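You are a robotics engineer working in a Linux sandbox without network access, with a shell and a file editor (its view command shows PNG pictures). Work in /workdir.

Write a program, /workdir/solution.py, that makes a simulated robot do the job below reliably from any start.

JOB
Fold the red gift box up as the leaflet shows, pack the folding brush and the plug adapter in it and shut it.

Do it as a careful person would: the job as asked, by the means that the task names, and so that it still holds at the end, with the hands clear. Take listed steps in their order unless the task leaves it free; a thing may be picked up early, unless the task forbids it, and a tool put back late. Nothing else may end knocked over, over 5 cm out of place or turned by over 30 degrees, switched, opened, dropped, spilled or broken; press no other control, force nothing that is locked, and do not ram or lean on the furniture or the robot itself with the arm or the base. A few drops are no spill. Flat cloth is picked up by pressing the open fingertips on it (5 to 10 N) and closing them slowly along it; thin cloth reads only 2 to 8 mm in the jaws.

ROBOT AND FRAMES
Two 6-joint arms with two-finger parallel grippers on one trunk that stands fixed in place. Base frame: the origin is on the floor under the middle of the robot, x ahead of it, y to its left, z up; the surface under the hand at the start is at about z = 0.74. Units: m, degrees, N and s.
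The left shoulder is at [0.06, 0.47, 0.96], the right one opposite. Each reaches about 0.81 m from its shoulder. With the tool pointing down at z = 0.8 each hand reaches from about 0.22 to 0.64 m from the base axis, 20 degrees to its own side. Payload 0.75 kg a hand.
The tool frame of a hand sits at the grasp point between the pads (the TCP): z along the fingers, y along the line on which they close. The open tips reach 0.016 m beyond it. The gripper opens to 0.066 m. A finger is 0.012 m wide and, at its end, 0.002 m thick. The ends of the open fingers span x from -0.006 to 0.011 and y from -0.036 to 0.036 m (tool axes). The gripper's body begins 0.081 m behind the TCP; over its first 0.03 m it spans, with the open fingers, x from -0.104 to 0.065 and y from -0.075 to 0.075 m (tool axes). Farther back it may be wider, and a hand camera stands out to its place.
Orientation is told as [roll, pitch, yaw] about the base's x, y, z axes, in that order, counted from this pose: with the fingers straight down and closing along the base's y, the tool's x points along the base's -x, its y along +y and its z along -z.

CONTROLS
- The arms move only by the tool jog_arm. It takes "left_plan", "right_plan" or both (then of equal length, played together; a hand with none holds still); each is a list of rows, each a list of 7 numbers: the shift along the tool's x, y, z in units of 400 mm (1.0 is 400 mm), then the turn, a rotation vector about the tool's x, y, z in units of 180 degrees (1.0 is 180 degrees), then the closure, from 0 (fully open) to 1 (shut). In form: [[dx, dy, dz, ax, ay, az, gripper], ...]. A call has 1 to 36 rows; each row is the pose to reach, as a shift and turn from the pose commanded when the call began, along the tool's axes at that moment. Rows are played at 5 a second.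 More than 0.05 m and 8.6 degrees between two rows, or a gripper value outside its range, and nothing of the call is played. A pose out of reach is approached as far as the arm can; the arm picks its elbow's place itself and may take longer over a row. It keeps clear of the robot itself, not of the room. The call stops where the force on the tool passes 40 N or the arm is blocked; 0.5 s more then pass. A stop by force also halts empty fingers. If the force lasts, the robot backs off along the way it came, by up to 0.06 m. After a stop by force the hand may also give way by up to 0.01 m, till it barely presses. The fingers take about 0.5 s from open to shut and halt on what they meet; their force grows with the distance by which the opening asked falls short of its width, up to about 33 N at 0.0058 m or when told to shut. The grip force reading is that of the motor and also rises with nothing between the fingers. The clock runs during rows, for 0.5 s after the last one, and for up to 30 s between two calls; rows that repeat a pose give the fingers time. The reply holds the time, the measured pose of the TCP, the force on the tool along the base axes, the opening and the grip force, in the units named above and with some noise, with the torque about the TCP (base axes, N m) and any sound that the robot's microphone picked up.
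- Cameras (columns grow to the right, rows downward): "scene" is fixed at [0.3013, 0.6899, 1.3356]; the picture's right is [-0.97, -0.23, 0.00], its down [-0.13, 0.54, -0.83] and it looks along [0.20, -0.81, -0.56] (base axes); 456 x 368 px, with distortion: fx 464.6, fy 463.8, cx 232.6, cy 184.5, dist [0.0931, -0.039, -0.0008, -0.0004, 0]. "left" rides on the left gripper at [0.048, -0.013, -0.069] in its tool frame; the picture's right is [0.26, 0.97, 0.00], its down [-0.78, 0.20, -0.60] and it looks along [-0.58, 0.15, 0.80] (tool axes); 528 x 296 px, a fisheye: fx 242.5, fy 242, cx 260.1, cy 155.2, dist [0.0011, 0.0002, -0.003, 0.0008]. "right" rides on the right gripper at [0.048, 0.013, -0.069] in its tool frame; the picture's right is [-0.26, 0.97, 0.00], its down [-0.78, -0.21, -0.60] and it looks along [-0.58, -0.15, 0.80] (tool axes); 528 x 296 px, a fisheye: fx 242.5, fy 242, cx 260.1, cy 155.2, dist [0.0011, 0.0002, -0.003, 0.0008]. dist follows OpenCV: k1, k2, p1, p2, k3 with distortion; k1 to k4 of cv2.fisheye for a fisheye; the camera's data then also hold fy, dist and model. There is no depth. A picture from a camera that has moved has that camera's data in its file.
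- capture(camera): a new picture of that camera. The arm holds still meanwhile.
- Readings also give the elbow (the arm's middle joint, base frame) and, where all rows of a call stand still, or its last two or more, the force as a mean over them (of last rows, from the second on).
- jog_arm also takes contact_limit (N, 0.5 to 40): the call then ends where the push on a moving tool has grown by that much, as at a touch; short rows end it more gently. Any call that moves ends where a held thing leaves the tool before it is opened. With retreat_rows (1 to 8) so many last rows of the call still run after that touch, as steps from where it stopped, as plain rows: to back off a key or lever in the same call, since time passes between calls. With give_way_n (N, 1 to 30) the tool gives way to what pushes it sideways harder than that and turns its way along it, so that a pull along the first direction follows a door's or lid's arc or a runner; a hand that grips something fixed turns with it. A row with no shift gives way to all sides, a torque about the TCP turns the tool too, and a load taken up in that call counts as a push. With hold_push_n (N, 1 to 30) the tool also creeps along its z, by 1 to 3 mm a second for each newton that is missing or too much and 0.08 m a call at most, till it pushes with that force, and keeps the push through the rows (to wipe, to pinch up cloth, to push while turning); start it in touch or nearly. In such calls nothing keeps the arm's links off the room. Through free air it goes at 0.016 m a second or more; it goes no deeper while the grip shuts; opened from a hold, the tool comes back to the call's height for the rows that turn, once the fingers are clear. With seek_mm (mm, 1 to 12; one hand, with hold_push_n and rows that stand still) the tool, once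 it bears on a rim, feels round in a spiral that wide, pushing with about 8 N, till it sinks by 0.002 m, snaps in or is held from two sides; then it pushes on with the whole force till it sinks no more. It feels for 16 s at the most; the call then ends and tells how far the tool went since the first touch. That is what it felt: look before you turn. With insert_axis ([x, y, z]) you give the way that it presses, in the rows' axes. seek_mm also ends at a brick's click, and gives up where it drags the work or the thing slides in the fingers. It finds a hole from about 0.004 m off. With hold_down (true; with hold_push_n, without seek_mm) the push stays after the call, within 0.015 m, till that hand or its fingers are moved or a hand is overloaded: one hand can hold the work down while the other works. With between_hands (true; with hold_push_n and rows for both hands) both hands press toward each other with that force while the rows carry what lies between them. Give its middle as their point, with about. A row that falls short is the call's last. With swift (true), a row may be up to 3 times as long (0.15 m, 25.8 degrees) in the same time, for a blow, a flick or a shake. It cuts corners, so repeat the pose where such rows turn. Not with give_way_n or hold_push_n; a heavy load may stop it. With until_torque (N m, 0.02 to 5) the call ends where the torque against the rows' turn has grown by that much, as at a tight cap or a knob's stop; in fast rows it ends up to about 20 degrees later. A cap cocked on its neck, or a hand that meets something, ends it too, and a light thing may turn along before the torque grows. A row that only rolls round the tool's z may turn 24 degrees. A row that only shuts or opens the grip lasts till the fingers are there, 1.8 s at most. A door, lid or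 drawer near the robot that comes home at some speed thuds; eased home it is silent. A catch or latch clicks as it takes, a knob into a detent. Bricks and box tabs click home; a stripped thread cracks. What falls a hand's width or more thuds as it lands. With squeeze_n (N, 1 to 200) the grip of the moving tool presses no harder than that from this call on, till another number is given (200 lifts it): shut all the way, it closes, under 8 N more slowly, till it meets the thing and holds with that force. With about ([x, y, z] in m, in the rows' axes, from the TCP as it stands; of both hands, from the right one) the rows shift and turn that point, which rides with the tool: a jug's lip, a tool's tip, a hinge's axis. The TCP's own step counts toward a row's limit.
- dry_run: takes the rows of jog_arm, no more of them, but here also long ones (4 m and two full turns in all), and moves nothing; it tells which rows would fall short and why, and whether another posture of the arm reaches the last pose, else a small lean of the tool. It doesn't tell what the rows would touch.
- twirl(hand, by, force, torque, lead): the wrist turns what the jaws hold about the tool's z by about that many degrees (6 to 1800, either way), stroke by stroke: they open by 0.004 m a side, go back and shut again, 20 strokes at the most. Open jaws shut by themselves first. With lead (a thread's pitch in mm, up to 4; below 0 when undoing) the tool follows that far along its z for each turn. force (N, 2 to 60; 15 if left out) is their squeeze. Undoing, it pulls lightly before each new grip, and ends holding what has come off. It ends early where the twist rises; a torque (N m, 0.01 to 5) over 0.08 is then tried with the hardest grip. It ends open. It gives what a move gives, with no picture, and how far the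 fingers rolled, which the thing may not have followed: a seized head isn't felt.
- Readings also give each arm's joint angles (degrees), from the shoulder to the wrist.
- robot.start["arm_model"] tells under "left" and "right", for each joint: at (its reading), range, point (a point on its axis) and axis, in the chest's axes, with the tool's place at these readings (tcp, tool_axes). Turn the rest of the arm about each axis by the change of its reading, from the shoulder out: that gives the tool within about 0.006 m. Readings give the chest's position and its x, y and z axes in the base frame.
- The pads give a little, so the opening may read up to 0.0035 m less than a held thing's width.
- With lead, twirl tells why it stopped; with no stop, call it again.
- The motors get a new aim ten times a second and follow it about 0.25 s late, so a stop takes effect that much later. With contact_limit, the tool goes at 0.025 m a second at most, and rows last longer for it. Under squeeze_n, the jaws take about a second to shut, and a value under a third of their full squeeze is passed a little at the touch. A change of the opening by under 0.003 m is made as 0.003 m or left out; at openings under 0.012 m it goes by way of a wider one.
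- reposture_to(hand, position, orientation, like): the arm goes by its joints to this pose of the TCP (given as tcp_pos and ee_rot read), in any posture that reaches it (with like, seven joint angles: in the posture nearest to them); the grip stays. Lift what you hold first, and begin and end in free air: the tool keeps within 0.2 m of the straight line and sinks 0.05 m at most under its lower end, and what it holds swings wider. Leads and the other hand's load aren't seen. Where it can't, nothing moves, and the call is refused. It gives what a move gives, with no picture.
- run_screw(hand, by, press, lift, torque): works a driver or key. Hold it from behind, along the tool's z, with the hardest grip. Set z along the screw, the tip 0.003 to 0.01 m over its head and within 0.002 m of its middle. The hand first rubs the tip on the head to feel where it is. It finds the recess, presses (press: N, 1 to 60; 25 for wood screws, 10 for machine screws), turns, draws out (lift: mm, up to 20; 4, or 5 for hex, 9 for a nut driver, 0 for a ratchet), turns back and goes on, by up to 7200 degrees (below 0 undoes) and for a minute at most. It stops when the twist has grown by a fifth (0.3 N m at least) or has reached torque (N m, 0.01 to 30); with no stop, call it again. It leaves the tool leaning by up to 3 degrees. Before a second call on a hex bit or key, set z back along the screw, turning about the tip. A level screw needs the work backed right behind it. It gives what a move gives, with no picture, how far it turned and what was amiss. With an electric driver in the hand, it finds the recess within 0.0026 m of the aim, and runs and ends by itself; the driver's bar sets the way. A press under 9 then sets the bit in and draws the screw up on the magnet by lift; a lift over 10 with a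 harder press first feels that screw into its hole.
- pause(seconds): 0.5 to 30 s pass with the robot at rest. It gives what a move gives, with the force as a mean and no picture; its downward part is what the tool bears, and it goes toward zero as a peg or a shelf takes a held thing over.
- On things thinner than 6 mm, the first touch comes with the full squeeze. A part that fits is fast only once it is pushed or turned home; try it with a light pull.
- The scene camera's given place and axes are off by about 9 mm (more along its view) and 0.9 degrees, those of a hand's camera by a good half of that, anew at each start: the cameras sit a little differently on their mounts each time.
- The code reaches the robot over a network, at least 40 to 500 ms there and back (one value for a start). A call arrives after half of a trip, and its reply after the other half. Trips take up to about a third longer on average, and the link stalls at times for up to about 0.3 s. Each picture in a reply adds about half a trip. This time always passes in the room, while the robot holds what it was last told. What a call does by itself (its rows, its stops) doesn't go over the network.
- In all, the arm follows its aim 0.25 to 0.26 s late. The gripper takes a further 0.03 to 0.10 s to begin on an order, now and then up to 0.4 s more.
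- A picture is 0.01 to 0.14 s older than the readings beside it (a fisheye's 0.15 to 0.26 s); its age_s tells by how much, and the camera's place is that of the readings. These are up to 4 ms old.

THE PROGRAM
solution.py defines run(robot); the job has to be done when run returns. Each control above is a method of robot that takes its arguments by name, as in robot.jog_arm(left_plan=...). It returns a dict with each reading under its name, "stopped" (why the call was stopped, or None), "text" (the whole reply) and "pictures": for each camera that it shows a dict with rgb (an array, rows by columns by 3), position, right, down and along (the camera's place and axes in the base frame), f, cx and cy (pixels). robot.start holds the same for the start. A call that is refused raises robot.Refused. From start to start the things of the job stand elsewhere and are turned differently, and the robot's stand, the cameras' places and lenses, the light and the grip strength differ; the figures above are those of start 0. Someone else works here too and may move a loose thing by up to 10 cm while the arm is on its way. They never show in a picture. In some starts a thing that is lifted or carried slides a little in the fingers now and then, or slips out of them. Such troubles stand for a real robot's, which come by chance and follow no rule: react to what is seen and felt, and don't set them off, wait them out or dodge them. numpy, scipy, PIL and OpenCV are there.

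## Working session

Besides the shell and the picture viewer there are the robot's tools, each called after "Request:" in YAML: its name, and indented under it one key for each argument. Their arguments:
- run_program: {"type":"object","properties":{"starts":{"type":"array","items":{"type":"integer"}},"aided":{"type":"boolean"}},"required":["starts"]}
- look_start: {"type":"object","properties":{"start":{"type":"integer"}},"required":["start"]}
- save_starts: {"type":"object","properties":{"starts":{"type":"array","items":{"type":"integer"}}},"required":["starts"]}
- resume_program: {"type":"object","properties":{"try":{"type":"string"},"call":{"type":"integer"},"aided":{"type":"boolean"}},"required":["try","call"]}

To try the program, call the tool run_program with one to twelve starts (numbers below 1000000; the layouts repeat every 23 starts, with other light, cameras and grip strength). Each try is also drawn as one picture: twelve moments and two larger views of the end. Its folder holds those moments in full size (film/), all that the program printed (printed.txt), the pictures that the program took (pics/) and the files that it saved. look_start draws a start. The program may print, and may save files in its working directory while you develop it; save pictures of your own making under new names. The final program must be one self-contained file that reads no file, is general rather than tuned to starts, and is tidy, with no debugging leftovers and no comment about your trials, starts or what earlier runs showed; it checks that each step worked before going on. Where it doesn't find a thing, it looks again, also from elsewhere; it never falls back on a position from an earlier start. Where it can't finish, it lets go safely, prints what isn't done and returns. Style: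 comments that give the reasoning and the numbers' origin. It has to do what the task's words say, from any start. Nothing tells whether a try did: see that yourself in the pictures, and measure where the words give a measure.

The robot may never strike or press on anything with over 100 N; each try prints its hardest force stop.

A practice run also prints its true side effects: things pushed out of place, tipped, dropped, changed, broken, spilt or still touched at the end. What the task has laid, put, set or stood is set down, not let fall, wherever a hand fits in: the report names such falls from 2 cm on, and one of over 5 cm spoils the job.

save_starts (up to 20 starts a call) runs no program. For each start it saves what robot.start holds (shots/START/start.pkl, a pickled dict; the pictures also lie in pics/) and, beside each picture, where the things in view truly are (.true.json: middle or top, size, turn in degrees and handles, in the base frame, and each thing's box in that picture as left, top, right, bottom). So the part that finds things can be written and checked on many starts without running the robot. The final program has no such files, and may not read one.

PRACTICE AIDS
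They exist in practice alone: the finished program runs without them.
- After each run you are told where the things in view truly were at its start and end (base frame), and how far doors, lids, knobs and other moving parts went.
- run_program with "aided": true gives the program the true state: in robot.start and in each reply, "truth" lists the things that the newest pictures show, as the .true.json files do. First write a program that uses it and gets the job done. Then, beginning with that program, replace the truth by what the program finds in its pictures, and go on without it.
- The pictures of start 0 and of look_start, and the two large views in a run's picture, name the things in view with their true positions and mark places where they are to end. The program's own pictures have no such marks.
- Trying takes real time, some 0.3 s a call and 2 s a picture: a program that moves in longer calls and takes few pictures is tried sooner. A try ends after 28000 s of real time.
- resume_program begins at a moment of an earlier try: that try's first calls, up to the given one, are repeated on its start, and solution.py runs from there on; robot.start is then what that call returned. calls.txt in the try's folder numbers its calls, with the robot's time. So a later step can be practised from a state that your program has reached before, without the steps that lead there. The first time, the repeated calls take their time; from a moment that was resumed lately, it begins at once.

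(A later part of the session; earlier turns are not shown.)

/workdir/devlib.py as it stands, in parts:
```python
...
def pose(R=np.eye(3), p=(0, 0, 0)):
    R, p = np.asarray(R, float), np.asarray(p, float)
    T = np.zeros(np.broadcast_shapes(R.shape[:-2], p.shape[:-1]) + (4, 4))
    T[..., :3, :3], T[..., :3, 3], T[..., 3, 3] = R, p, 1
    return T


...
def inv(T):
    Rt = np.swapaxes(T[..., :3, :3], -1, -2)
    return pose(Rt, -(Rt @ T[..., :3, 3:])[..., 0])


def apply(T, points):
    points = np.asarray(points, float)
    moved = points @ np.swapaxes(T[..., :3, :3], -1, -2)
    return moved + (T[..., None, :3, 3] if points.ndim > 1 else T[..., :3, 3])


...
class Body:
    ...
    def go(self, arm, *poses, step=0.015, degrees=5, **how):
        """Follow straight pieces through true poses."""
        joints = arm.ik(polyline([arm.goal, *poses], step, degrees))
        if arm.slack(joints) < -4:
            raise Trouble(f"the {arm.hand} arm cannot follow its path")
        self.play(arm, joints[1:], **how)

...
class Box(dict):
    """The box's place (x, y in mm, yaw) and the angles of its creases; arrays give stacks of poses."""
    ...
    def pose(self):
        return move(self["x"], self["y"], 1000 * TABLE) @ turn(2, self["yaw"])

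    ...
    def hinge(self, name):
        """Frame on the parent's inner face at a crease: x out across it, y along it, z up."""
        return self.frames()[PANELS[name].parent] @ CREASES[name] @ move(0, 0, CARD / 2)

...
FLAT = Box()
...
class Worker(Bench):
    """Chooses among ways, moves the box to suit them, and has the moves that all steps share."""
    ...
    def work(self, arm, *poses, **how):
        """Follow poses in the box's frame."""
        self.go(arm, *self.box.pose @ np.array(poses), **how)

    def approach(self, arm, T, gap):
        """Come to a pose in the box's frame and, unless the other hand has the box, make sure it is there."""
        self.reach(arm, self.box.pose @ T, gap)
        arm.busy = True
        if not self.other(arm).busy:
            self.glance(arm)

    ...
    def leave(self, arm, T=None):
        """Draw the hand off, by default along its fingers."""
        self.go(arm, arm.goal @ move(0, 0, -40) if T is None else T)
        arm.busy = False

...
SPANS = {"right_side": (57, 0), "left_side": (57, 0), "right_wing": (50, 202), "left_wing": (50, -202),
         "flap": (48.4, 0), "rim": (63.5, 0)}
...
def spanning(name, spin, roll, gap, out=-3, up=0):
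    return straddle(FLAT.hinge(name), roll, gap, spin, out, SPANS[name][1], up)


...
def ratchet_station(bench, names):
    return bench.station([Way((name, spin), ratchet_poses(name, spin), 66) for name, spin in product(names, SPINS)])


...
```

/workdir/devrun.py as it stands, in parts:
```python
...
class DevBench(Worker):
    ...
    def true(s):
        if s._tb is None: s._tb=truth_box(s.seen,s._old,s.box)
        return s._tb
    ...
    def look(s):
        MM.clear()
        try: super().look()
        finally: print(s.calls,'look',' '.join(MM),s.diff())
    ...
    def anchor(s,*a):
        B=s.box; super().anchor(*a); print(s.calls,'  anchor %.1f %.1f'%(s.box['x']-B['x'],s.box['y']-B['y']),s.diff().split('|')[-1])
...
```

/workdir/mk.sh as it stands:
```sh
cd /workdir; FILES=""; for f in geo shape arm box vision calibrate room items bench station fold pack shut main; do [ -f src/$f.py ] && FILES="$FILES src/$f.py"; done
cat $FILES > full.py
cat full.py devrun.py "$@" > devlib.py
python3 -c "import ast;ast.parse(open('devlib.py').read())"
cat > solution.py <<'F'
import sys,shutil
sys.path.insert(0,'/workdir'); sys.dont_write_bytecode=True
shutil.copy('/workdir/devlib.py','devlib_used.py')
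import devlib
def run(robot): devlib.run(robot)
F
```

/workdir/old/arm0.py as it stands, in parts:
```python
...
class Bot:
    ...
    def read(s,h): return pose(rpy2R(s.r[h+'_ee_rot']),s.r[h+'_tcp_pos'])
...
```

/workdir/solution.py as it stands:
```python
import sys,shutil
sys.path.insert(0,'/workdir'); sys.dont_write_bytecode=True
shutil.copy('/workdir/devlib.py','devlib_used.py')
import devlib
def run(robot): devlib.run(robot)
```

```bash
cd /workdir; cat runs/069_start8/dev.txt | cut -c1-260 | head -120
```

```text
   find fold 0.66 [572. -24.]
   find plug 0.51 [ 580.8 -212.6]
(355 -145 2.0)  | err -0 -1 -0.4  edge -0.356
MARK s0 108 pics 35 wall 75 cpu 20 sim 200
108 station R ('rim', -1)
112  glance r 0.000 0.2 0.8 -0.3
113      r off 1,-1,-0 tips -1.4,-127.4,7.9 -2.1,-192.9,-0.2 F 1,-0,3 gap 66.0 (355 -144 2.4) 
114      r off -2,7,0 tips -3.1,-122.6,8.4 -2.8,-188.1,0.0 F -4,-4,3 gap 66.0 (355 -132 2.2) 
114   anchor -2.0 10.3  err -2 -2 -0.5 
115      r off 0,0,0 tips -2.9,-122.9,8.4 -3.1,-188.4,0.0 F -4,-3,2 gap 66.0 (355 -132 2.3) 
116      r off -0,-1,-0 tips -3.1,-124.4,2.5 -3.8,-190.2,0.6 F -5,-4,9 gap 65.8 (355 -132 2.3) 
117      r off -0,-1,-1 tips -3.0,-124.3,2.2 -3.7,-190.1,0.6 F -4,-3,19 gap 65.8 (355 -132 2.3) 
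118      r off -0,-0,-1 tips -3.1,-124.4,2.4 -3.8,-187.8,0.6 F -3,-3,19 gap 63.4 (355 -132 2.3) 
119      r off -0,-0,-1 tips -3.1,-124.4,2.4 -3.8,-187.8,0.6 F -3,-3,19 gap 63.4 (355 -132 2.3) 
119   grip r off -0,-0,-1 tips -3.1,-124.4,2.4 -3.8,-187.8,0.6 F -3,-3,19 gap 63.4 (355 -132 2.3) 
119   anchor -0.1 -1.1  err -2 -3 -0.6 
120      r off 1,1,-1 tips -2.7,-124.6,3.5 -3.4,-164.9,46.3 F -7,-7,25 gap 58.8 (355 -132 2.3) rim=14 inner=41
121      r off 1,-0,-0 tips -2.5,-124.6,3.2 -3.1,-168.8,50.6 F 3,3,7 gap 64.8 (355 -131 2.2) rim=4 inner=18
122      r off -0,1,0 tips -1.7,-128.8,48.1 -2.5,-185.9,81.3 F 4,5,-3 gap 66.0 (352 -132 2.7) rim=4 inner=18
126  glance r 0.000 -0.9 2.9 0.4
127      r off 1,1,1 tips -0.6,-118.2,4.3 -1.3,-184.2,2.1 F -1,-0,2 gap 66.0 (352 -132 2.7) rim=4 inner=18
128      r off 0,1,-1 tips -0.9,-118.6,2.2 -1.6,-184.6,0.1 F 1,-1,16 gap 66.0 (352 -132 2.7) rim=4 inner=18
129      r off 0,-1,-1 tips -1.0,-118.8,2.3 -1.7,-181.9,0.7 F -2,-3,17 gap 63.1 (352 -133 2.7) rim=4 inner=19
130      r off 0,-1,-0 tips -1.0,-118.8,2.4 -1.8,-181.9,0.8 F -2,-3,17 gap 63.1 (352 -133 2.7) rim=4 inner=19
130   grip r off 0,-1,-0 tips -1.0,-118.8,2.4 -1.8,-181.9,0.8 F -2,-3,17 gap 63.1 (352 -133 2.7) rim=4 inner=19
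130   anchor 0.1 0.3  err 0 1 -0.6 rim+14 inner-19
131      r off 0,2,-4 tips -0.6,-120.4,4.0 -1.2,-154.7,40.2 F -5,-6,19 gap 49.9 (352 -132 2.7) rim=7 inner=76
132      r off 1,0,-0 tips -0.7,-120.5,3.3 -1.7,-164.7,50.6 F 4,3,6 gap 64.8 (353 -130 2.9) rim=5 inner=41
133      r off -0,0,0 tips -0.8,-126.1,48.3 -1.6,-183.2,81.5 F 4,4,-3 gap 66.0 (350 -132 3.3) rim=4 inner=41
137  glance r 0.003 -8.4 -0.5 -0.1
138      r off 1,-0,1 tips -7.6,-119.4,3.8 -9.0,-185.4,3.5 F 2,-0,2 gap 66.0 (350 -132 3.3) rim=4 inner=41
139      r off 0,-0,-1 tips -8.6,-119.5,2.3 -10.1,-185.3,2.0 F 2,0,14 gap 65.8 (350 -132 3.3) rim=4 inner=41
140      r off 0,-2,-0 tips -8.5,-119.4,2.5 -9.8,-172.4,2.6 F -3,-4,13 gap 53.0 (350 -133 3.1) rim=4 inner=41
141      r off 0,-4,-0 tips -8.5,-119.3,2.7 -9.6,-160.5,2.7 F -2,-5,13 gap 41.3 (350 -134 3.2) rim=6 inner=50
142      r off 0,-4,-0 tips -8.6,-119.6,2.5 -9.3,-146.2,2.6 F -3,-5,13 gap 26.6 (350 -134 3.2) rim=10 inner=63
143      r off 0,-6,-1 tips -8.3,-119.3,2.5 -8.6,-134.7,2.6 F -4,-6,15 gap 15.4 (350 -134 3.1) rim=12 inner=72
144      r off 1,-1,-0 tips -8.8,-128.1,2.7 -8.9,-134.1,2.7 F -3,-4,5 gap 6.0 (352 -125 2.5) rim=15 inner=74
145      r off 1,-0,-0 tips -8.6,-128.0,2.8 -8.6,-134.0,2.8 F -2,-3,6 gap 6.0 (352 -125 2.5) rim=15 inner=74
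145   grip r off 1,-0,-0 tips -8.6,-128.0,2.8 -8.6,-134.0,2.8 F -2,-3,6 gap 6.0 (352 -125 2.5) rim=15 inner=74
145   anchor 1.0 -0.3  err -7 -8 -0.4 rim+30 inner-74
146      r off 1,1,0 tips -8.7,-127.3,3.1 -9.3,-177.2,3.1 F -2,-2,2 gap 49.9 (351 -102 2.4) rim=4 inner=41
147      r off 1,0,-1 tips -8.5,-128.0,72.3 -9.0,-177.9,72.4 F -1,-1,-4 gap 49.9 (351 -102 2.4) rim=4 inner=41
153 look 0.002 0.002 (351 -103 1.7) rim=45 | err -1 -0 -0.6 rim+41 inner-41
153 station R ('right_side', -1)
157  glance r 0.000 0.2 0.1 0.4
158      r off 0,0,1 tips 86.9,-0.5,3.7 152.9,-1.0,1.6 F -9,-7,2 gap 66.0 (351 -102 2.4) rim=4 inner=41
159      r off 1,1,-1 tips 87.7,-0.1,2.2 153.7,-0.5,0.2 F 4,3,19 gap 66.0 (351 -102 2.4) rim=4 inner=41
160      r off 1,-0,-0 tips 88.0,-0.3,2.5 148.5,-0.5,1.0 F 9,7,10 gap 60.5 (350 -103 2.1) rim=4 inner=41
161      r off 0,-0,-0 tips 88.0,-0.4,2.4 148.5,-0.6,0.9 F 9,7,10 gap 60.5 (350 -103 2.1) rim=4 inner=41
161   grip r off 0,-0,-0 tips 88.0,-0.4,2.4 148.5,-0.6,0.9 F 9,7,10 gap 60.5 (350 -103 2.1) rim=4 inner=41
161   anchor 0.4 -0.4  err 1 -0 -0.0 rim+41 inner-41
162      r off -12,-5,-21 tips 93.6,-2.2,3.4 94.1,-2.2,3.9 F 0,0,6 gap 0.7 (353 -105 1.6) rim=4 inner=41
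TROUBLE the edge slipped off the finger
163      r off -6,-7,-13 tips 95.7,-3.8,6.0 107.2,-3.4,18.2 F -1,-2,-1 gap 16.8 (351 -106 1.4) rim=4 inner=41
164      r off 0,0,-1 tips 72.8,3.7,45.1 84.1,3.9,57.6 F 3,5,-5 gap 16.8 (351 -106 1.4) rim=4 inner=41
169 look 0.002 0.002 (350 -107 0.7) rim=45 | err -1 -1 -0.8 rim+41 inner-41
172  glance r 0.004 0.6 -2.4 0.9
180 look 0.002 0.002 (366 -114 -0.2) rim=45 | err -1 -1 -0.7 rim+40 inner-40
180  shifted (366 -114 -0.2) rim=45 | err -1 -1 -0.7 rim+40 inner-40
183  glance r 0.000 -1.1 0.0 0.1
191 look 0.002 0.002 (354 -108 -3.3) rim=39 | err -1 -1 -0.6 rim+34 inner-40
191  shifted (354 -108 -3.3) rim=39 | err -1 -1 -0.6 rim+34 inner-40
194  glance r 0.004 1.2 1.1 0.7
202 look 0.002 0.002 (358 -116 -3.6) rim=38 | err -1 -1 -0.7 rim+33 inner-40
202  shifted (358 -116 -3.6) rim=38 | err -1 -1 -0.7 rim+33 inner-40
205  glance r 0.004 0.4 0.5 0.1
213 look 0.002 0.002 (352 -110 -4.4) rim=37 | err -0 -1 -0.6 rim+33 inner-40
213  shifted (352 -110 -4.4) rim=37 | err -0 -1 -0.6 rim+33 inner-40
216  glance r 0.004 0.2 0.3 0.0
224 look 0.002 0.002 (358 -115 -4.7) rim=38 | err -1 -0 -0.7 rim+34 inner-40
224  shifted (358 -115 -4.7) rim=38 | err -1 -0 -0.7 rim+34 inner-40
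227  glance r 0.004 0.9 0.6 0.7
235 look 0.002 0.002 (350 -111 -6.1) rim=38 | err -1 -0 -0.6 rim+33 inner-40
235  shifted (350 -111 -6.1) rim=38 | err -1 -0 -0.6 rim+33 inner-40
238  glance r 0.004 0.1 0.4 0.0
246 look 0.003 0.003 (357 -112 -6.7) rim=37 | err -0 -1 -0.5 rim+33 inner-40
246  shifted (357 -112 -6.7) rim=37 | err -0 -1 -0.5 rim+33 inner-40
TROUBLE the box did not get to where the next step can be reached
248 look 0.003 0.003 (357 -112 -6.8) rim=37 | err -0 -1 -0.5 rim+33 inner-40
```

```bash
cd /workdir; cat src/shape.py; grep -n "^def " explib.py exp2.py | cut -c1-150; sed -n '/^def ratchet2/,/^def [a-z]/p' explib.py | head -50; ls runs/069_start8 runs/069_start1; grep -n "station\|TROUBLE\|look" runs/069_start1/dev.txt runs/069_start5/dev.txt | cut -c1-200 | head -40
```

```text
# ---------------------------------------------------------- the hand's shape
# In the tool frame, in mm, from the robot's data and its outline in the scene camera.
# The fingers are pyramids that end at z = 16. The blocks (lowest and highest corner) are
# the rail, the motor and the two camera brackets.

BLOCKS = np.array([[(-32, -76, -100), (30, 76, -71)], [(-40, -28, -230), (28, 28, -100)],
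                   [(-115, -24, -135), (-40, 24, -95)], [(30, -24, -92), (62, 24, -70)]], float)
FINGERTIP = move(-3, 0, -16)      # from the middle of the fingers' ends to the TCP
STAND = 0.18, 0.845               # the robot keeps its hands out of x and z both below these


def lattice(low, high, step):
    """Points (m) on the edges of a block (mm)."""
    ticks = [np.linspace(a, b, int(np.ceil((b - a) / step)) + 1) for a, b in zip(low, high)]
    grid = np.stack(np.meshgrid(*ticks), -1).reshape(-1, 3)
    return grid[((grid == low) | (grid == high)).sum(1) >= 2] / 1000


BLOCK_POINTS = [lattice(*block, 20) for block in BLOCKS]
LINK_POINTS = lattice((-35, -35, 0), (35, 35, 300), 35)


def hand_parts(gap):
    """Points that span the two fingers and the blocks."""
    back = np.array([0, 22, 44, 66, 87.0])
    w = np.minimum(back, 66)
    finger = np.vstack([np.c_[3 - 0.05 * w + side * (6 + 0.33 * w), gap / 2 + outer * (2 + 0.38 * w), 16 - back]
                        for side in (1, -1) for outer in (0, 1)]) / 1000
    return [finger, finger * (1, -1, 1), *BLOCK_POINTS]


def hand_points(gap):
    return np.vstack(hand_parts(gap))


def block(a, b, c):
    """Distance from a block, given how far a point lies outside of it along each axis."""
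    outside = np.sqrt(np.maximum(a, 0) ** 2 + np.maximum(b, 0) ** 2 + np.maximum(c, 0) ** 2)
    return outside + np.minimum(np.maximum(np.maximum(a, b), c), 0)


def hand_distance(T, gap, points):
    """Least distance (mm, below 0 inside) of the points from the hand, for each of its poses."""
    x, y, z = np.moveaxis(apply(inv(T), points).astype(np.float32) * 1000, -1, 0)
    w, y = np.clip(16 - z, 0, 66), np.abs(y)
    out = y - np.asarray(gap)[..., None] / 2
    d = block(0.95 * (np.abs(x - 3 + 0.05 * w) - 6 - 0.33 * w), np.maximum(-out, 0.93 * (out - 2 - 0.38 * w)),
              np.maximum(z - 16, -71 - z))
    for (x0, _, z0), (x1, y1, z1) in BLOCKS:
        d = np.minimum(d, block(np.maximum(x0 - x, x - x1), y - y1, np.maximum(z0 - z, z - z1)))
    return d.min(-1, initial=999)
explib.py:1:def ready(b,s):
explib.py:6:def reach(b,a,T,gap=None):
explib.py:11:def best(a,f,**cands):
explib.py:17:def shut(b,a,T,push,n=10):
explib.py:21:def ratchet(b,a,name,along,goal,leans=(0,),L=57,top=50,keep=False):
explib.py:40:def pinch(box,name,at,spin=1,lean=0,z=(1,0)):
explib.py:44:def ear(b,a,name,goal=150,r=38,depth=13):
explib.py:57:def poke(a,p,tilt=0,az=None,spin=0):
explib.py:62:def hold(b,a,at,tilt=25,gap=40,push=6):
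explib.py:65:def away(b,a):
explib.py:68:def drag(b,a,at,goal,tilt=0,az=None):
explib.py:73:def drag(b,a,at,goal,tilt=0,az=None):
explib.py:78:def cup(B,keys,spin,n=6):
explib.py:88:def find_hold(b,a,work,gaps,ats,gap=10):
explib.py:98:def hold_at(b,a,T,gap=10,push=8):
explib.py:100:def cup(B,keys,spin,n=6,s=44):
explib.py:110:def overbend(b,a,name,goal=151,r=47,along=0,push=12):
explib.py:122:def ratchet_rim(b,a,top=50):
explib.py:140:def curl(b,a,name,along,goal=158,D=58,r=32,push=10):
explib.py:153:def ratchet2(b,a,name,at,L,goal=100,top=45,keep=False,push=14,sq=8):
explib.py:170:def carry(b,a,goal):
explib.py:176:def thing(b,name):
explib.py:179:def item_frame(t):
explib.py:181:def grip(lean,roll,spin): return move(0,0,5)@turn(1,lean)@turn(0,roll)@turn(2,spin)@DOWN@move(-3,0,-16)
explib.py:182:def pack(b,name,at,width):
explib.py:197:def recrease(b,a,goal=116):
explib.py:204:def both(b,paths,gap=None,push=(0.,0.),step=.012,hold=0):
explib.py:206:def wingtip(B,k,d,w,off=0,tilt=50,spin=0):
explib.py:209:def recrease(b,a,goal=116):
explib.py:216:def clamp(b,a,roll=35,x=0):
explib.py:221:def corner_cup(B,back,lid,spin,phi=65,g=28,emin=40,emax=85,x=0):
explib.py:226:def wing_cup(B,k,back,lid,wing,spin,d=92,w=25,g=45,rho=36,off=0,top=158):
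explib.py:233:def wingtip(B,k,back,lid,wing,d=88,w=27,off=0,tilt=72,az=15,spin=0):
explib.py:236:def rewing(b,a,name,goal=121):
explib.py:247:def crease_lid(b):
explib.py:258:def raise_back(b,k):
explib.py:270:def corner_cup(B,back,lid,phi,spin,g=26,emin=40,emax=80,x=0):
explib.py:275:def crease_lid(b):
explib.py:285:def flapcup(B,k,back,lid,rho,spin,phi=54,s=8,g=64,xu=47.5,up=0):
explib.py:289:def two_tips(U,W,ahead,spin):
explib.py:293:def lidcup(B,k,back,lid,out,spin,az=0,phi=54,s=8,d=88,n=36,xu=47.5,xw=86,up=0,g=64):
explib.py:299:def light_crease(b,keys=((30,0),(65,0),(88,0),(88,20),(80,32),(66,50))):
explib.py:308:def _grid(poly,step=12):
explib.py:313:def card_points(box,names=PANELS):
explib.py:315:def reach(b,a,T,gap=None):
explib.py:329:def away(b,a):
explib.py:331:def light_crease(b,keys=((30,0),(65,0),(88,0),(89,18),(89,32),(78,42),(68,50))):
explib.py:340:def tuck(B,lid,phi,over,lean,spin,x=15,s=33,g=62,off=0):
explib.py:347:def backstop(B,y,tilt,az,spin,x=-10):
explib.py:350:def reach(b,a,T,gap=None):
explib.py:374:def backcup(B,lid,lean,spin,x=-35,d=48,g=60,y=68,up=0):
exp2.py:1:def body(b,resumed):
def ratchet2(b,a,name,at,L,goal=100,top=45,keep=False,push=14,sq=8):
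    H=hinge(b.true,name); along=apply(inv(H)@b.true.frames()[PANELS[name][0]],mm(*at,0))[1]*1000
    k=best(a,lambda **k:straddle(H,np.linspace(-3,top,8),at=(-4,along,0),**k),spin=(1,-1))
    m=min(8,(66-L)/2); W=L+2*m
    def P(roll,gap,out=0,up=0): return straddle(H,roll,gap,at=(out,along,up),**k)
    reach(b,a,P(-2.8,W,-m,25),W)
    b.go(a,P(-2.8,W,-m,0),step=.008); b.go(a,a.goal,push=push,hold=1); b.tell(a,'press')
    for stroke in range(5):
        r=-2.8 if stroke==0 else 0
        shut(b,a,P(r,(L+3,L-5,20,10,10)[stroke],-3),push,sq); b.tell(a,'grip'); g=a.gap
        if g<10: break
        b.go(a,*[P(t,g,-3) for t in np.linspace(r,top,14)],push=push,hold=20); b.tell(a,'rolled')
        b.go(a,P(top,66,-3),push=8,gap=66,hold=3)
        b.go(a,*[P(t,66,-3) for t in np.linspace(top,0,10)],push=8); b.tell(a,'back')
    if keep: return k
    b.go(a,*[P(t,g,-1.5,4) for t in np.linspace(0,goal-88,10)],push=2,hold=25); b.tell(a,'root')
    b.go(a,P(0,g,-3,2)); b.go(a,P(0,50,-8,2),gap=50,hold=6,squeeze_n=200); b.go(a,P(0,50,-8,70)); b.tell(a,'off')
def carry(b,a,goal):
runs/069_start1:
calls.txt
ck_s0_110.pkl
dev.txt
devlib_used.py
film
film.png
log.pkl
pics
printed.txt
solution.py

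runs/069_start8:
calls.txt
ck_s0_108.pkl
dev.txt
devlib_used.py
film
film.png
log.pkl
pics
printed.txt
solution.py
runs/069_start1/dev.txt:5:110 station R ('rim', -1)
runs/069_start1/dev.txt:28:TROUBLE the edge slipped off the finger
runs/069_start1/dev.txt:31:141 look 0.004 0.004 (376 -51 -28.1) rim=22 | err -1 -0 -0.1 rim+19 inner-64
runs/069_start1/dev.txt:32:141 station R ('right_side', -1)
runs/069_start1/dev.txt:41:TROUBLE the edge slipped off the finger
runs/069_start1/dev.txt:44:157 look 0.003 0.003 (378 -54 -28.6) rim=22 RS=7 | err -1 0 -0.1 rim+19 inner-64
runs/069_start1/dev.txt:46:172 look 0.003 0.003 (328 -13 -29.9) rim=21 RS=6 | err -1 -0 -0.2 rim+19 inner-63
runs/069_start1/dev.txt:48:172 station L ('left_wing', 1)
runs/069_start1/dev.txt:57:TROUBLE the edge slipped off the finger
runs/069_start1/dev.txt:60:187 look 0.002 0.002 (326 -10 -29.0) rim=21 RS=6 | err -1 -0 -0.1 LW-6 rim+19 inner-63
runs/069_start5/dev.txt:10:121 look 0.006 0.006 (387 -13 39.3)  | err 1 1 -0.0 
runs/069_start5/dev.txt:12:121 station R ('rim', -1)
runs/069_start5/dev.txt:23:TROUBLE the fingertip slid over the crease
runs/069_start5/dev.txt:26:139 look 0.013 0.013 (368 10 39.6)  | err 2 1 -0.1 
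runs/069_start5/dev.txt:27:141 station L ('right_side', 1)
runs/069_start5/dev.txt:48:168 look 0.016 0.016 (365 9 38.6) RS=39 | err 2 1 -0.1 
runs/069_start5/dev.txt:50:181 look 0.001 0.001 (416 -22 34.1) RS=39 | err 2 1 -0.1 
runs/069_start5/dev.txt:53:192 look 0.002 0.002 (454 -12 23.1) RS=38 | err 2 1 0.1 
runs/069_start5/dev.txt:55:192 station L ('left_wing', -1)
runs/069_start5/dev.txt:67:TROUBLE the box is not where it was
runs/069_start5/dev.txt:70:214 look 0.002 0.002 (446 -6 21.8) RS=37 LW=30 | err 1 1 -0.2 
```

View /workdir/start0/pics/000_scene.png

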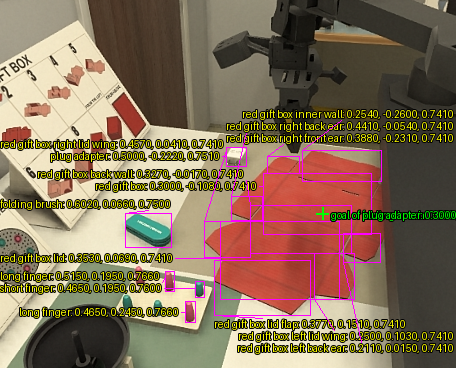

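```bash
cd /workdir; cp runs/069_start8/ck_s0_108.pkl resume.pkl; cat > exp.py <<'E'
def state(b,arm,name):
    H=inv(b.true.pose@FLAT.hinge(name))
    P=apply(H@arm.now,np.array([[3,k*arm.gap/2,16] for k in(1,-1)])/1000)*1000; P=P[np.argsort(P[:,0])]
    F=H[:3,:3]@arm.force
    return '[%.1f,%.1f %.1f,%.1f F%.0f,%.0f g%.1f/%.0f a%.1f]'%(P[0,0],P[0,2],P[1,0],P[1,2],F[0],F[2],arm.gap,b.reply[arm.hand+'_grip_force'],b.true[name])
def trial(b,arm,name,spin,low=-1.7,press=18,squeeze=8,pull=0,rolls=(1,3,6,9),rp=15):
    span=SPANS[name][0]; inset=min((66-span)/2,8); wide=span+2*inset
    at=lambda *w: spanning(name,spin,*w)
    b.box=Box(b.true); out=(b.box.pose@FLAT.hinge(name))[:3,0]
    b.work(arm,at(low,wide,-inset,15),gap=wide); b.work(arm,at(low,wide,-inset),step=.008)
    b.go(arm,arm.goal,push=press,hold=1); L=[state(b,arm,name)]
    for _ in range(2): b.go(arm,b.box.pose@at(low,span+inset-1,-inset),gap=0,push=-press*Z-pull*out,hold=4,squeeze_n=squeeze)
    L.append(state(b,arm,name)); gap=arm.gap; b.anchor(arm,at(low,gap,-inset))
    for r in rolls:
        b.work(arm,at(r,gap,-inset),push=-rp*Z-pull*out,hold=1); L.append(state(b,arm,name))
    b.work(arm,at(r,66,-inset),push=8,gap=66,hold=3); b.work(arm,at(0,66,-inset,15))
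    print(arm.hand[0],name,spin,dict(low=low,press=press,sq=squeeze,pull=pull,rp=rp)); print('   ',' '.join(L))
def body(b,resumed):
    DevBench.anchor=Worker.anchor
    arm,(name,spin),_=ratchet_station(b,['right_side'])
    b.approach(arm,spanning(name,spin,-1.7,66,-4.5,25),66)
    for k in [{},dict(low=-3.5),dict(squeeze=14,press=25,rp=25),dict(pull=4),dict(pull=-4),dict(rolls=(9,))]:
        try: trial(b,arm,name,spin,**k)
        except Trouble as e: print(e)
E
sh mk.sh exp.py
```

```text
(no output)
```

Request:
resume_program:
  try: "069_start8"
  call: 108
  aided: true

```text
start 8: the program ran to its end; ended at 296 s after 67 calls; force stops 0; side effects: none; picture: runs/070_start8/film.png
truly, at the start (base frame, m): red gift box middle [0.355, -0.144, 0.741], turned 2.0 degrees; folding brush middle [0.575, -0.019, 0.75], turned 47.0 degrees; red gift box inside top [0.355, -0.142, 0.743], turned 2.0 degrees; plug adapter middle [0.59, -0.214, 0.751], turned -128.0 degrees; red gift box lid middle [0.348, 0.041, 0.741], turned to -0.0 degrees (shut 90.0, open 0.0); red gift box back wall middle [0.352, -0.049, 0.741], turned to -0.0 degrees (shut 90.0, open 0.0); red gift box lid flap middle [0.344, 0.126, 0.741], turned to -0.0 degrees (shut 90.0, open 0.0); red gift box right lid wing middle [0.456, 0.049, 0.741], turned to 0.0 degrees (shut 90.0, open 0.0); red gift box left lid wing middle [0.24, 0.04, 0.741], turned to 0.0 degrees (shut 90.0, open 0.0); red gift box right back ear middle [0.472, -0.047, 0.741], turned to 0.0 degrees (shut 90.0, open 0.0); red gift box left back ear middle [0.232, -0.056, 0.741], turned to 0.0 degrees (shut 90.0, open 0.0); short finger middle [0.465, 0.195, 0.76], turned -90.0 degrees; red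 gift box inner wall middle [0.362, -0.302, 0.741], turned to -0.0 degrees (shut 90.0, open 0.0); red gift box wall top middle [0.361, -0.271, 0.741], turned to -0.0 degrees (shut 90.0, open 0.0); red gift box front wall middle [0.359, -0.239, 0.741], turned to -0.0 degrees (shut 90.0, open 0.0); red gift box right side middle [0.475, -0.139, 0.741], turned to -0.0 degrees (shut 90.0, open 0.0)
truly, at the end (base frame, m): red gift box middle [0.323, -0.152, 0.741], turned -1.0 degrees; folding brush middle [0.575, -0.019, 0.75], turned 47.0 degrees; red gift box inside top [0.323, -0.15, 0.743], turned -1.0 degrees; plug adapter middle [0.59, -0.214, 0.751], turned -128.0 degrees; red gift box right side middle [0.443, -0.154, 0.742], turned to 0.0 degrees (shut 90.0, open 0.0); red gift box right back ear middle [0.445, -0.062, 0.742], turned to 0.1 degrees (shut 90.0, open 0.0); red gift box right front ear middle [0.441, -0.247, 0.742], turned to 0.0 degrees (shut 90.0, open 0.0); red gift box back wall middle [0.325, -0.057, 0.742], turned to 0.0 degrees (shut 90.0, open 0.0); red gift box front wall middle [0.321, -0.247, 0.742], turned to 0.1 degrees (shut 90.0, open 0.0); red gift box right lid wing middle [0.435, 0.034, 0.742], turned to 0.1 degrees (shut 90.0, open 0.0); diffuser bowl middle [0.565, 0.37, 0.796], turned -90.0 degrees; long finger middle [0.465, 0.245, 0.766], turned -90.0 degrees; red gift box wall top middle [0.32, -0.279, 0.742], turned to -0.0 degrees (shut 90.0, open 0.0); short finger middle [0.515, 0.245, 0.76], turned -90.0 degrees; red gift box inner wall middle [0.32, -0.31, 0.742], turned to 0.0 degrees (shut 90.0, open 0.0); short finger middle [0.465, 0.195, 0.76], turned -90.0 degrees
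truly, parts that move: red gift box lid turns from 90 (shut) to 0 (open) degrees: -0 at the start, -0 to -0 on the way, -0 at the end; red gift box back wall turns from 90 (shut) to 0 (open) degrees: -0 at the start, -0 to 0.1 on the way, 0 at the end; red gift box lid flap turns from 90 (shut) to 0 (open) degrees: -0 at the start, -0 to -0 on the way, -0 at the end; red gift box right lid wing turns from 90 (shut) to 0 (open) degrees: 0 at the start, 0 to 0.1 on the way, 0.1 at the end; red gift box left lid wing turns from 90 (shut) to 0 (open) degrees: 0 at the start, 0 to 0 on the way, 0 at the end; red gift box right back ear turns from 90 (shut) to 0 (open) degrees: 0 at the start, 0 to 0.1 on the way, 0.1 at the end; red gift box left back ear turns from 90 (shut) to 0 (open) degrees: 0 at the start, 0 to 0 on the way, 0 at the end; red gift box inner wall turns from 90 (shut) to 0 (open) degrees: -0 at the start, -0 to -0 on the way, 0 at the end
```

```bash
cd /workdir; cat runs/$(ls runs | tail -1)/dev.txt | cut -c1-330
```

```text
108 station R ('right_side', -1)
112  glance r 0.000 0.0 0.2 0.0
r right_side -1 {'low': -1.7, 'press': 18, 'sq': 8, 'pull': 0, 'rp': 15}
    [-3.7,-0.8 62.0,-2.7 F0,18 g65.8/0 a0.1] [-3.3,-0.6 56.7,-2.4 F9,10 g60.0/10 a0.5] [-2.7,-0.5 56.3,0.3 F8,7 g59.0/6 a3.2] [-2.4,-0.5 56.5,2.2 F8,8 g59.0/5 a5.1] [-2.6,-0.4 56.1,5.5 F8,8 g59.0/6 a8.3] [-2.4,-0.4 55.8,8.2 F8,7 g58.8/5 a11.2]
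r right_side -1 {'low': -3.5, 'press': 18, 'sq': 8, 'pull': 0, 'rp': 15}
    [-3.4,-0.5 62.0,-4.1 F-6,19 g65.5/0 a0.0] [0.2,-0.7 56.5,-3.5 F5,9 g56.4/6 a0.0] [0.3,-0.9 56.5,-0.1 F7,8 g56.2/5 a3.8] [0.1,-0.5 56.2,2.0 F7,8 g56.2/5 a5.7] [0.4,-0.4 56.3,5.0 F9,7 g56.2/4 a8.5] [1.8,-0.4 55.8,7.5 F7,8 g54.5/4 a11.0]
r right_side -1 {'low': -1.7, 'press': 25, 'sq': 14, 'pull': 0, 'rp': 25}
    [-3.5,-1.0 61.3,-2.9 F5,25 g64.8/0 a0.1] [-3.5,-1.0 56.7,-2.7 F8,14 g60.2/12 a0.4] [-4.0,-0.8 56.0,-0.1 F10,14 g60.0/11 a2.9] [-3.8,-0.8 56.1,2.2 F9,15 g60.0/13 a5.2] [-3.5,-0.7 56.3,4.9 F10,15 g60.0/13 a7.9] [-3.8,-0.5 55.4,8.0 F9,15 g59.8/12 a10.8]
r right_side -1 {'low': -1.7, 'press': 18, 'sq': 8, 'pull': 4, 'rp': 15}
    [-4.2,-1.0 61.5,-3.2 F-1,18 g65.8/0 a0.1] [-2.9,-0.5 56.6,-2.9 F9,10 g59.5/5 a0.0] [-1.7,-0.3 56.6,-0.4 F9,9 g58.3/6 a2.4] [-1.8,-0.5 56.5,1.1 F8,8 g58.3/6 a4.2] [-1.6,-0.4 56.3,4.5 F8,9 g58.1/5 a7.5] [-1.8,-0.1 55.8,7.9 F8,10 g58.1/5 a10.7]
r right_side -1 {'low': -1.7, 'press': 18, 'sq': 8, 'pull': -4, 'rp': 15}
    [-4.7,-0.7 60.7,-2.6 F3,20 g65.5/0 a0.1] [-4.6,-0.8 56.6,-2.4 F1,11 g61.2/6 a0.6] [-4.4,-0.8 56.8,0.3 F3,9 g61.2/6 a3.5] [-4.4,-0.6 56.7,2.5 F3,8 g61.2/6 a5.4] [-4.5,-0.4 56.2,5.6 F2,8 g61.0/5 a8.5] [-2.1,-0.2 46.5,7.6 F1,6 g49.2/0 a0.1]
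r right_side -1 {'low': -1.7, 'press': 18, 'sq': 8, 'pull': 0, 'rp': 15}
    [-3.8,-0.9 61.4,-3.0 F0,18 g65.3/0 a0.1] [-3.5,-0.7 56.5,-2.3 F7,9 g60.0/9 a0.7] [-3.3,-0.1 55.6,8.7 F7,8 g59.5/8 a11.6]
```

```bash
cd /workdir; cat > exp.py <<'E'
def state(b,arm,name):
    H=inv(b.true.pose@FLAT.hinge(name))
    P=apply(H@arm.now,np.array([[3,k*arm.gap/2,16] for k in(1,-1)])/1000)*1000; P=P[np.argsort(P[:,0])]
    F=H[:3,:3]@arm.force
    return '[%.1f,%.1f F%.0f,%.0f g%.1f a%.1f]'%(P[0,0],P[0,2],F[0],F[2],arm.gap,b.true[name])
def trial(b,arm,name,spin,low=-1.7,press=18,squeeze=8,pull=0,deg=3.8,top=13):
    span=SPANS[name][0]; inset=min((66-span)/2,8); wide=span+2*inset
    at=lambda *w: spanning(name,spin,*w)
    b.box=Box(b.true); out=(b.box.pose@FLAT.hinge(name))[:3,0]; B0=b.box
    b.work(arm,at(low,wide,-inset,12),at(low,wide,-inset),step=.008)
    b.go(arm,arm.goal,push=press,hold=1)
    b.go(arm,b.box.pose@at(low,span+inset-1,-inset),gap=0,push=press,hold=8,squeeze_n=squeeze)
    L=[state(b,arm,name)]; gap=arm.gap; b.anchor(arm,at(low,gap,-inset))
    b.work(arm,*at(np.linspace(low,top,int((top-low)/deg+1.5)),gap,-inset),push=-press*Z-pull*out,hold=1); L.append(state(b,arm,name))
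    b.work(arm,at(top,66,-inset),push=8,gap=66,hold=3); b.work(arm,at(0,66,-inset,12))
    print(arm.hand[0],name,'press',press,'sq',squeeze,'pull',pull,'deg',deg,' '.join(L),'moved %.0f %.0f'%(b.true['x']-B0['x'],b.true['y']-B0['y']))
def body(b,resumed):
    DevBench.anchor=Worker.anchor
    arm,(name,spin),_=ratchet_station(b,['right_side'])
    b.approach(arm,spanning(name,spin,-1.7,66,-4.5,25),66)
    for (press,sq),deg,pull in product([(15,8),(24,14)],(3.8,1.8),(-6,-3,0,3,6,9)):
        try: trial(b,arm,name,spin,press=press,squeeze=sq,deg=deg,pull=pull)
        except Trouble as e: print(e)
E
sh mk.sh exp.py
```

```text
(no output)
```

Request:
resume_program:
  try: "069_start8"
  call: 108
  aided: true

```text
start 8: the program ran to its end; ended at 474 s after 148 calls; force stops 0; side effects: none; picture: runs/071_start8/film.png
truly, at the start (base frame, m): red gift box middle [0.355, -0.144, 0.741], turned 2.0 degrees; folding brush middle [0.575, -0.019, 0.75], turned 47.0 degrees; red gift box inside top [0.355, -0.142, 0.743], turned 2.0 degrees; plug adapter middle [0.59, -0.214, 0.751], turned -128.0 degrees; red gift box lid middle [0.348, 0.041, 0.741], turned to -0.0 degrees (shut 90.0, open 0.0); red gift box back wall middle [0.352, -0.049, 0.741], turned to -0.0 degrees (shut 90.0, open 0.0); red gift box lid flap middle [0.344, 0.126, 0.741], turned to -0.0 degrees (shut 90.0, open 0.0); red gift box right lid wing middle [0.456, 0.049, 0.741], turned to 0.0 degrees (shut 90.0, open 0.0); red gift box left lid wing middle [0.24, 0.04, 0.741], turned to 0.0 degrees (shut 90.0, open 0.0); red gift box right back ear middle [0.472, -0.047, 0.741], turned to 0.0 degrees (shut 90.0, open 0.0); red gift box left back ear middle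 [0.232, -0.056, 0.741], turned to 0.0 degrees (shut 90.0, open 0.0); short finger middle [0.465, 0.195, 0.76], turned -90.0 degrees; red gift box inner wall middle [0.362, -0.302, 0.741], turned to -0.0 degrees (shut 90.0, open 0.0); red gift box wall top middle [0.361, -0.271, 0.741], turned to -0.0 degrees (shut 90.0, open 0.0); red gift box front wall middle [0.359, -0.239, 0.741], turned to -0.0 degrees (shut 90.0, open 0.0); red gift box right side middle [0.475, -0.139, 0.741], turned to -0.0 degrees (shut 90.0, open 0.0)
truly, at the end (base frame, m): red gift box middle [0.208, -0.143, 0.741], turned -11.0 degrees; folding brush middle [0.575, -0.019, 0.75], turned 47.0 degrees; red gift box inside top [0.208, -0.141, 0.743], turned -11.0 degrees; plug adapter middle [0.59, -0.214, 0.751], turned -128.0 degrees; red gift box right side middle [0.325, -0.166, 0.745], turned to 7.3 degrees (shut 90.0, open 0.0); red gift box right back ear middle [0.344, -0.076, 0.745], turned to 0.0 degrees (shut 90.0, open 0.0); red gift box right front ear middle [0.307, -0.257, 0.745], turned to -0.0 degrees (shut 90.0, open 0.0); red gift box back wall middle [0.227, -0.049, 0.741], turned to 0.0 degrees (shut 90.0, open 0.0); red gift box front wall middle [0.189, -0.236, 0.742], turned to 0.4 degrees (shut 90.0, open 0.0); red gift box right lid wing middle [0.351, 0.021, 0.742], turned to 0.2 degrees (shut 90.0, open 0.0); red gift box wall top middle [0.183, -0.267, 0.742], turned to -0.2 degrees (shut 90.0, open 0.0); diffuser bowl middle [0.565, 0.37, 0.796], turned -90.0 degrees; long finger middle [0.465, 0.245, 0.766], turned -90.0 degrees; short finger middle [0.515, 0.245, 0.76], turned -90.0 degrees; red gift box inner wall middle [0.176, -0.298, 0.742], turned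 to -0.1 degrees (shut 90.0, open 0.0); short finger middle [0.465, 0.195, 0.76], turned -90.0 degrees
truly, parts that move: red gift box lid turns from 90 (shut) to 0 (open) degrees: -0 at the start, -0.1 to -0 on the way, -0.1 at the end; red gift box back wall turns from 90 (shut) to 0 (open) degrees: -0 at the start, -0 to 0.1 on the way, 0 at the end; red gift box lid flap turns from 90 (shut) to 0 (open) degrees: -0 at the start, -0 to -0 on the way, -0 at the end; red gift box right lid wing turns from 90 (shut) to 0 (open) degrees: 0 at the start, 0 to 0.3 on the way, 0.2 at the end; red gift box left lid wing turns from 90 (shut) to 0 (open) degrees: 0 at the start, 0 to 0 on the way, 0 at the end; red gift box right back ear turns from 90 (shut) to 0 (open) degrees: 0 at the start, 0 to 0.1 on the way, 0 at the end; red gift box left back ear turns from 90 (shut) to 0 (open) degrees: 0 at the start, 0 to 0 on the way, 0 at the end; red gift box inner wall turns from 90 (shut) to 0 (open) degrees: -0 at the start, -0.1 to 0.1 on the way, -0.1 at the end
```

```bash
cd /workdir; cat runs/$(ls runs | tail -1)/dev.txt | cut -c1-330
```

```text
108 station R ('right_side', -1)
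112  glance r 0.000 -0.3 -0.5 0.0
r right_side press 15 sq 8 pull -6 deg 3.8 [-3.5,-0.6 F9,8 g60.0 a0.5] [-0.3,-0.3 F1,6 g40.3 a1.3] moved 3 -6
r right_side press 15 sq 8 pull -3 deg 3.8 [-4.0,-0.7 F8,7 g60.2 a1.7] [-1.0,-0.3 F1,7 g42.0 a1.3] moved -2 -4
r right_side press 15 sq 8 pull 0 deg 3.8 [-3.1,-0.7 F8,7 g59.8 a2.0] [-2.2,-0.2 F7,8 g58.1 a16.4] moved -5 -1
r right_side press 15 sq 8 pull 3 deg 3.8 [-5.5,-0.7 F6,9 g62.2 a2.3] [-4.8,-0.3 F9,11 g60.7 a17.2] moved -5 1
r right_side press 15 sq 8 pull 6 deg 3.8 [-4.2,-0.5 F8,8 g60.7 a2.8] [-2.7,-0.4 F8,12 g58.6 a16.6] moved -8 2
r right_side press 15 sq 8 pull 9 deg 3.8 [-3.4,-0.5 F7,8 g60.0 a3.1] [0.6,-0.2 F8,13 g55.4 a15.2] moved -12 4
r right_side press 15 sq 8 pull -6 deg 1.8 [-4.9,-0.6 F8,7 g61.4 a3.1] [2.5,0.3 F4,6 g53.8 a16.8] moved -1 -3
r right_side press 15 sq 8 pull -3 deg 1.8 [-3.2,-0.5 F7,8 g60.0 a3.1] [1.0,-0.4 F2,8 g49.7 a3.6] moved -4 -2
r right_side press 15 sq 8 pull 0 deg 1.8 [-4.7,-0.7 F6,7 g61.2 a4.0] [0.3,-0.2 F6,10 g55.7 a18.0] moved -10 -2
r right_side press 15 sq 8 pull 3 deg 1.8 [-5.5,-0.7 F7,8 g61.7 a4.2] [-4.6,-0.0 F7,9 g60.2 a18.9] moved -5 1
r right_side press 15 sq 8 pull 6 deg 1.8 [-3.5,-0.5 F5,7 g60.0 a4.4] [-1.0,-0.2 F7,11 g57.1 a18.1] moved -10 2
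r right_side press 15 sq 8 pull 9 deg 1.8 [-4.7,-0.5 F6,8 g61.2 a4.7] [-1.7,-0.2 F6,15 g57.8 a18.2] moved -11 3
r right_side press 24 sq 14 pull -6 deg 3.8 [-3.9,-0.6 F6,14 g60.0 a4.8] [2.4,-0.1 F2,14 g54.0 a18.6] moved -6 -2
r right_side press 24 sq 14 pull -3 deg 3.8 [-4.9,-0.7 F6,15 g61.0 a4.6] [1.4,-0.2 F3,12 g54.2 a18.3] moved -6 -1
r right_side press 24 sq 14 pull 0 deg 3.8 [-5.2,-0.5 F6,15 g61.4 a5.1] [1.2,-0.3 F7,15 g54.5 a19.0] moved -8 0
r right_side press 24 sq 14 pull 3 deg 3.8 [-4.7,-0.5 F5,15 g60.7 a5.4] [0.3,0.2 F8,14 g55.2 a20.4] moved -9 1
r right_side press 24 sq 14 pull 6 deg 3.8 [-3.9,-0.5 F6,15 g60.0 a5.9] [-1.5,-0.0 F6,17 g56.9 a20.0] moved -9 2
r right_side press 24 sq 14 pull 9 deg 3.8 [-4.7,-0.5 F5,16 g60.7 a6.1] [-1.8,-0.1 F7,22 g57.1 a20.1] moved -9 3
r right_side press 24 sq 14 pull -6 deg 1.8 [-3.9,-0.6 F6,15 g60.0 a6.5] [1.9,-0.4 F-0,14 g54.0 a21.0] moved -2 1
r right_side press 24 sq 14 pull -3 deg 1.8 [-4.3,-0.4 F5,14 g60.5 a6.5] [1.4,-0.2 F2,14 g54.7 a21.0] moved -5 -1
r right_side press 24 sq 14 pull 0 deg 1.8 [-4.3,-0.4 F5,15 g60.5 a6.6] [1.4,0.1 F6,14 g54.7 a20.9] moved -7 1
r right_side press 24 sq 14 pull 3 deg 1.8 [-5.0,-0.3 F5,15 g61.2 a7.1] [1.2,0.1 F7,14 g54.5 a21.4] moved -9 1
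r right_side press 24 sq 14 pull 6 deg 1.8 [-4.5,-0.5 F4,17 g60.2 a7.3] [-2.7,0.2 F9,17 g57.8 a22.2] moved -5 2
r right_side press 24 sq 14 pull 9 deg 1.8 [-5.1,-0.3 F4,16 g61.2 a7.3] [-4.2,0.3 F13,16 g59.0 a22.4] moved -3 -1
```

```bash
cd /workdir; python3 - <<'E'
s=open('exp.py').read()
s=s[:s.index('def body')]+'''def body(b,resumed):
    DevBench.anchor=Worker.anchor
    for nm in ('right_side','left_side'):
        arm,(name,spin),_=ratchet_station(b,[nm])
        b.approach(arm,spanning(name,spin,-1.7,66,-4.5,25),66)
        for sq,pull in product((4,7),(-3,0,3,6,9)):
            try: trial(b,arm,name,spin,low=-1.2,press=26,squeeze=sq,deg=2.5,pull=pull)
            except Trouble as e: print(e)
        b.leave(arm); b.look()
'''
open('exp.py','w').write(s)
E
sh mk.sh exp.py
```

```text
(no output)
```

Request:
resume_program:
  try: "069_start8"
  call: 108
  aided: true

```text
start 8: the program ran to its end; ended at 348 s after 82 calls; force stops 0; side effects: none; picture: runs/072_start8/film.png
truly, at the start (base frame, m): red gift box middle [0.355, -0.144, 0.741], turned 2.0 degrees; folding brush middle [0.575, -0.019, 0.75], turned 47.0 degrees; red gift box inside top [0.355, -0.142, 0.743], turned 2.0 degrees; plug adapter middle [0.59, -0.214, 0.751], turned -128.0 degrees; red gift box lid middle [0.348, 0.041, 0.741], turned to -0.0 degrees (shut 90.0, open 0.0); red gift box back wall middle [0.352, -0.049, 0.741], turned to -0.0 degrees (shut 90.0, open 0.0); red gift box lid flap middle [0.344, 0.126, 0.741], turned to -0.0 degrees (shut 90.0, open 0.0); red gift box right lid wing middle [0.456, 0.049, 0.741], turned to 0.0 degrees (shut 90.0, open 0.0); red gift box left lid wing middle [0.24, 0.04, 0.741], turned to 0.0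 degrees (shut 90.0, open 0.0); red gift box right back ear middle [0.472, -0.047, 0.741], turned to 0.0 degrees (shut 90.0, open 0.0); red gift box left back ear middle [0.232, -0.056, 0.741], turned to 0.0 degrees (shut 90.0, open 0.0); short finger middle [0.465, 0.195, 0.76], turned -90.0 degrees; red gift box inner wall middle [0.362, -0.302, 0.741], turned to -0.0 degrees (shut 90.0, open 0.0); red gift box wall top middle [0.361, -0.271, 0.741], turned to -0.0 degrees (shut 90.0, open 0.0); red gift box front wall middle [0.359, -0.239, 0.741], turned to -0.0 degrees (shut 90.0, open 0.0); red gift box right side middle [0.475, -0.139, 0.741], turned to -0.0 degrees (shut 90.0, open 0.0)
truly, at the end (base frame, m): red gift box middle [0.358, -0.164, 0.742], turned 5.0 degrees; folding brush middle [0.575, -0.019, 0.75], turned 47.0 degrees; red gift box inside top [0.358, -0.162, 0.743], turned 5.0 degrees; plug adapter middle [0.59, -0.214, 0.751], turned -128.0 degrees; red gift box left front ear middle [0.247, -0.266, 0.742], turned to 0.2 degrees (shut 90.0, open 0.0); red gift box left lid wing middle [0.234, 0.014, 0.742], turned to 0.0 degrees (shut 90.0, open 0.0); red gift box left side middle [0.239, -0.174, 0.742], turned to 0.1 degrees (shut 90.0, open 0.0); red gift box lid middle [0.342, 0.021, 0.742], turned to -0.0 degrees (shut 90.0, open 0.0); red gift box lid flap middle [0.334, 0.106, 0.742], turned to 0.0 degrees (shut 90.0, open 0.0); red gift box left back ear middle [0.231, -0.082, 0.742], turned to 0.2 degrees (shut 90.0, open 0.0); red gift box front wall middle [0.367, -0.258, 0.742], turned to 0.0 degrees (shut 90.0, open 0.0); red gift box wall top middle [0.37, -0.29, 0.742], turned to 0.0 degrees (shut 90.0, open 0.0); red gift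 box back wall middle [0.35, -0.069, 0.742], turned to 0.0 degrees (shut 90.0, open 0.0); red gift box inner wall middle [0.372, -0.321, 0.742], turned to 0.0 degrees (shut 90.0, open 0.0); red gift box right lid wing middle [0.449, 0.034, 0.742], turned to 0.3 degrees (shut 90.0, open 0.0); red gift box right front ear middle [0.486, -0.245, 0.742], turned to 0.4 degrees (shut 90.0, open 0.0)
truly, parts that move: red gift box lid turns from 90 (shut) to 0 (open) degrees: -0 at the start, -0.1 to -0 on the way, -0 at the end; red gift box back wall turns from 90 (shut) to 0 (open) degrees: -0 at the start, -0 to 0.1 on the way, 0 at the end; red gift box lid flap turns from 90 (shut) to 0 (open) degrees: -0 at the start, -0 to -0 on the way, 0 at the end; red gift box right lid wing turns from 90 (shut) to 0 (open) degrees: 0 at the start, 0 to 0.3 on the way, 0.3 at the end; red gift box left lid wing turns from 90 (shut) to 0 (open) degrees: 0 at the start, 0 to 0 on the way, 0 at the end; red gift box right back ear turns from 90 (shut) to 0 (open) degrees: 0 at the start, 0 to 0.3 on the way, 0.3 at the end; red gift box left back ear turns from 90 (shut) to 0 (open) degrees: 0 at the start, 0 to 0.2 on the way, 0.2 at the end; red gift box inner wall turns from 90 (shut) to 0 (open) degrees: -0 at the start, -0 to -0 on the way, 0 at the end
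```

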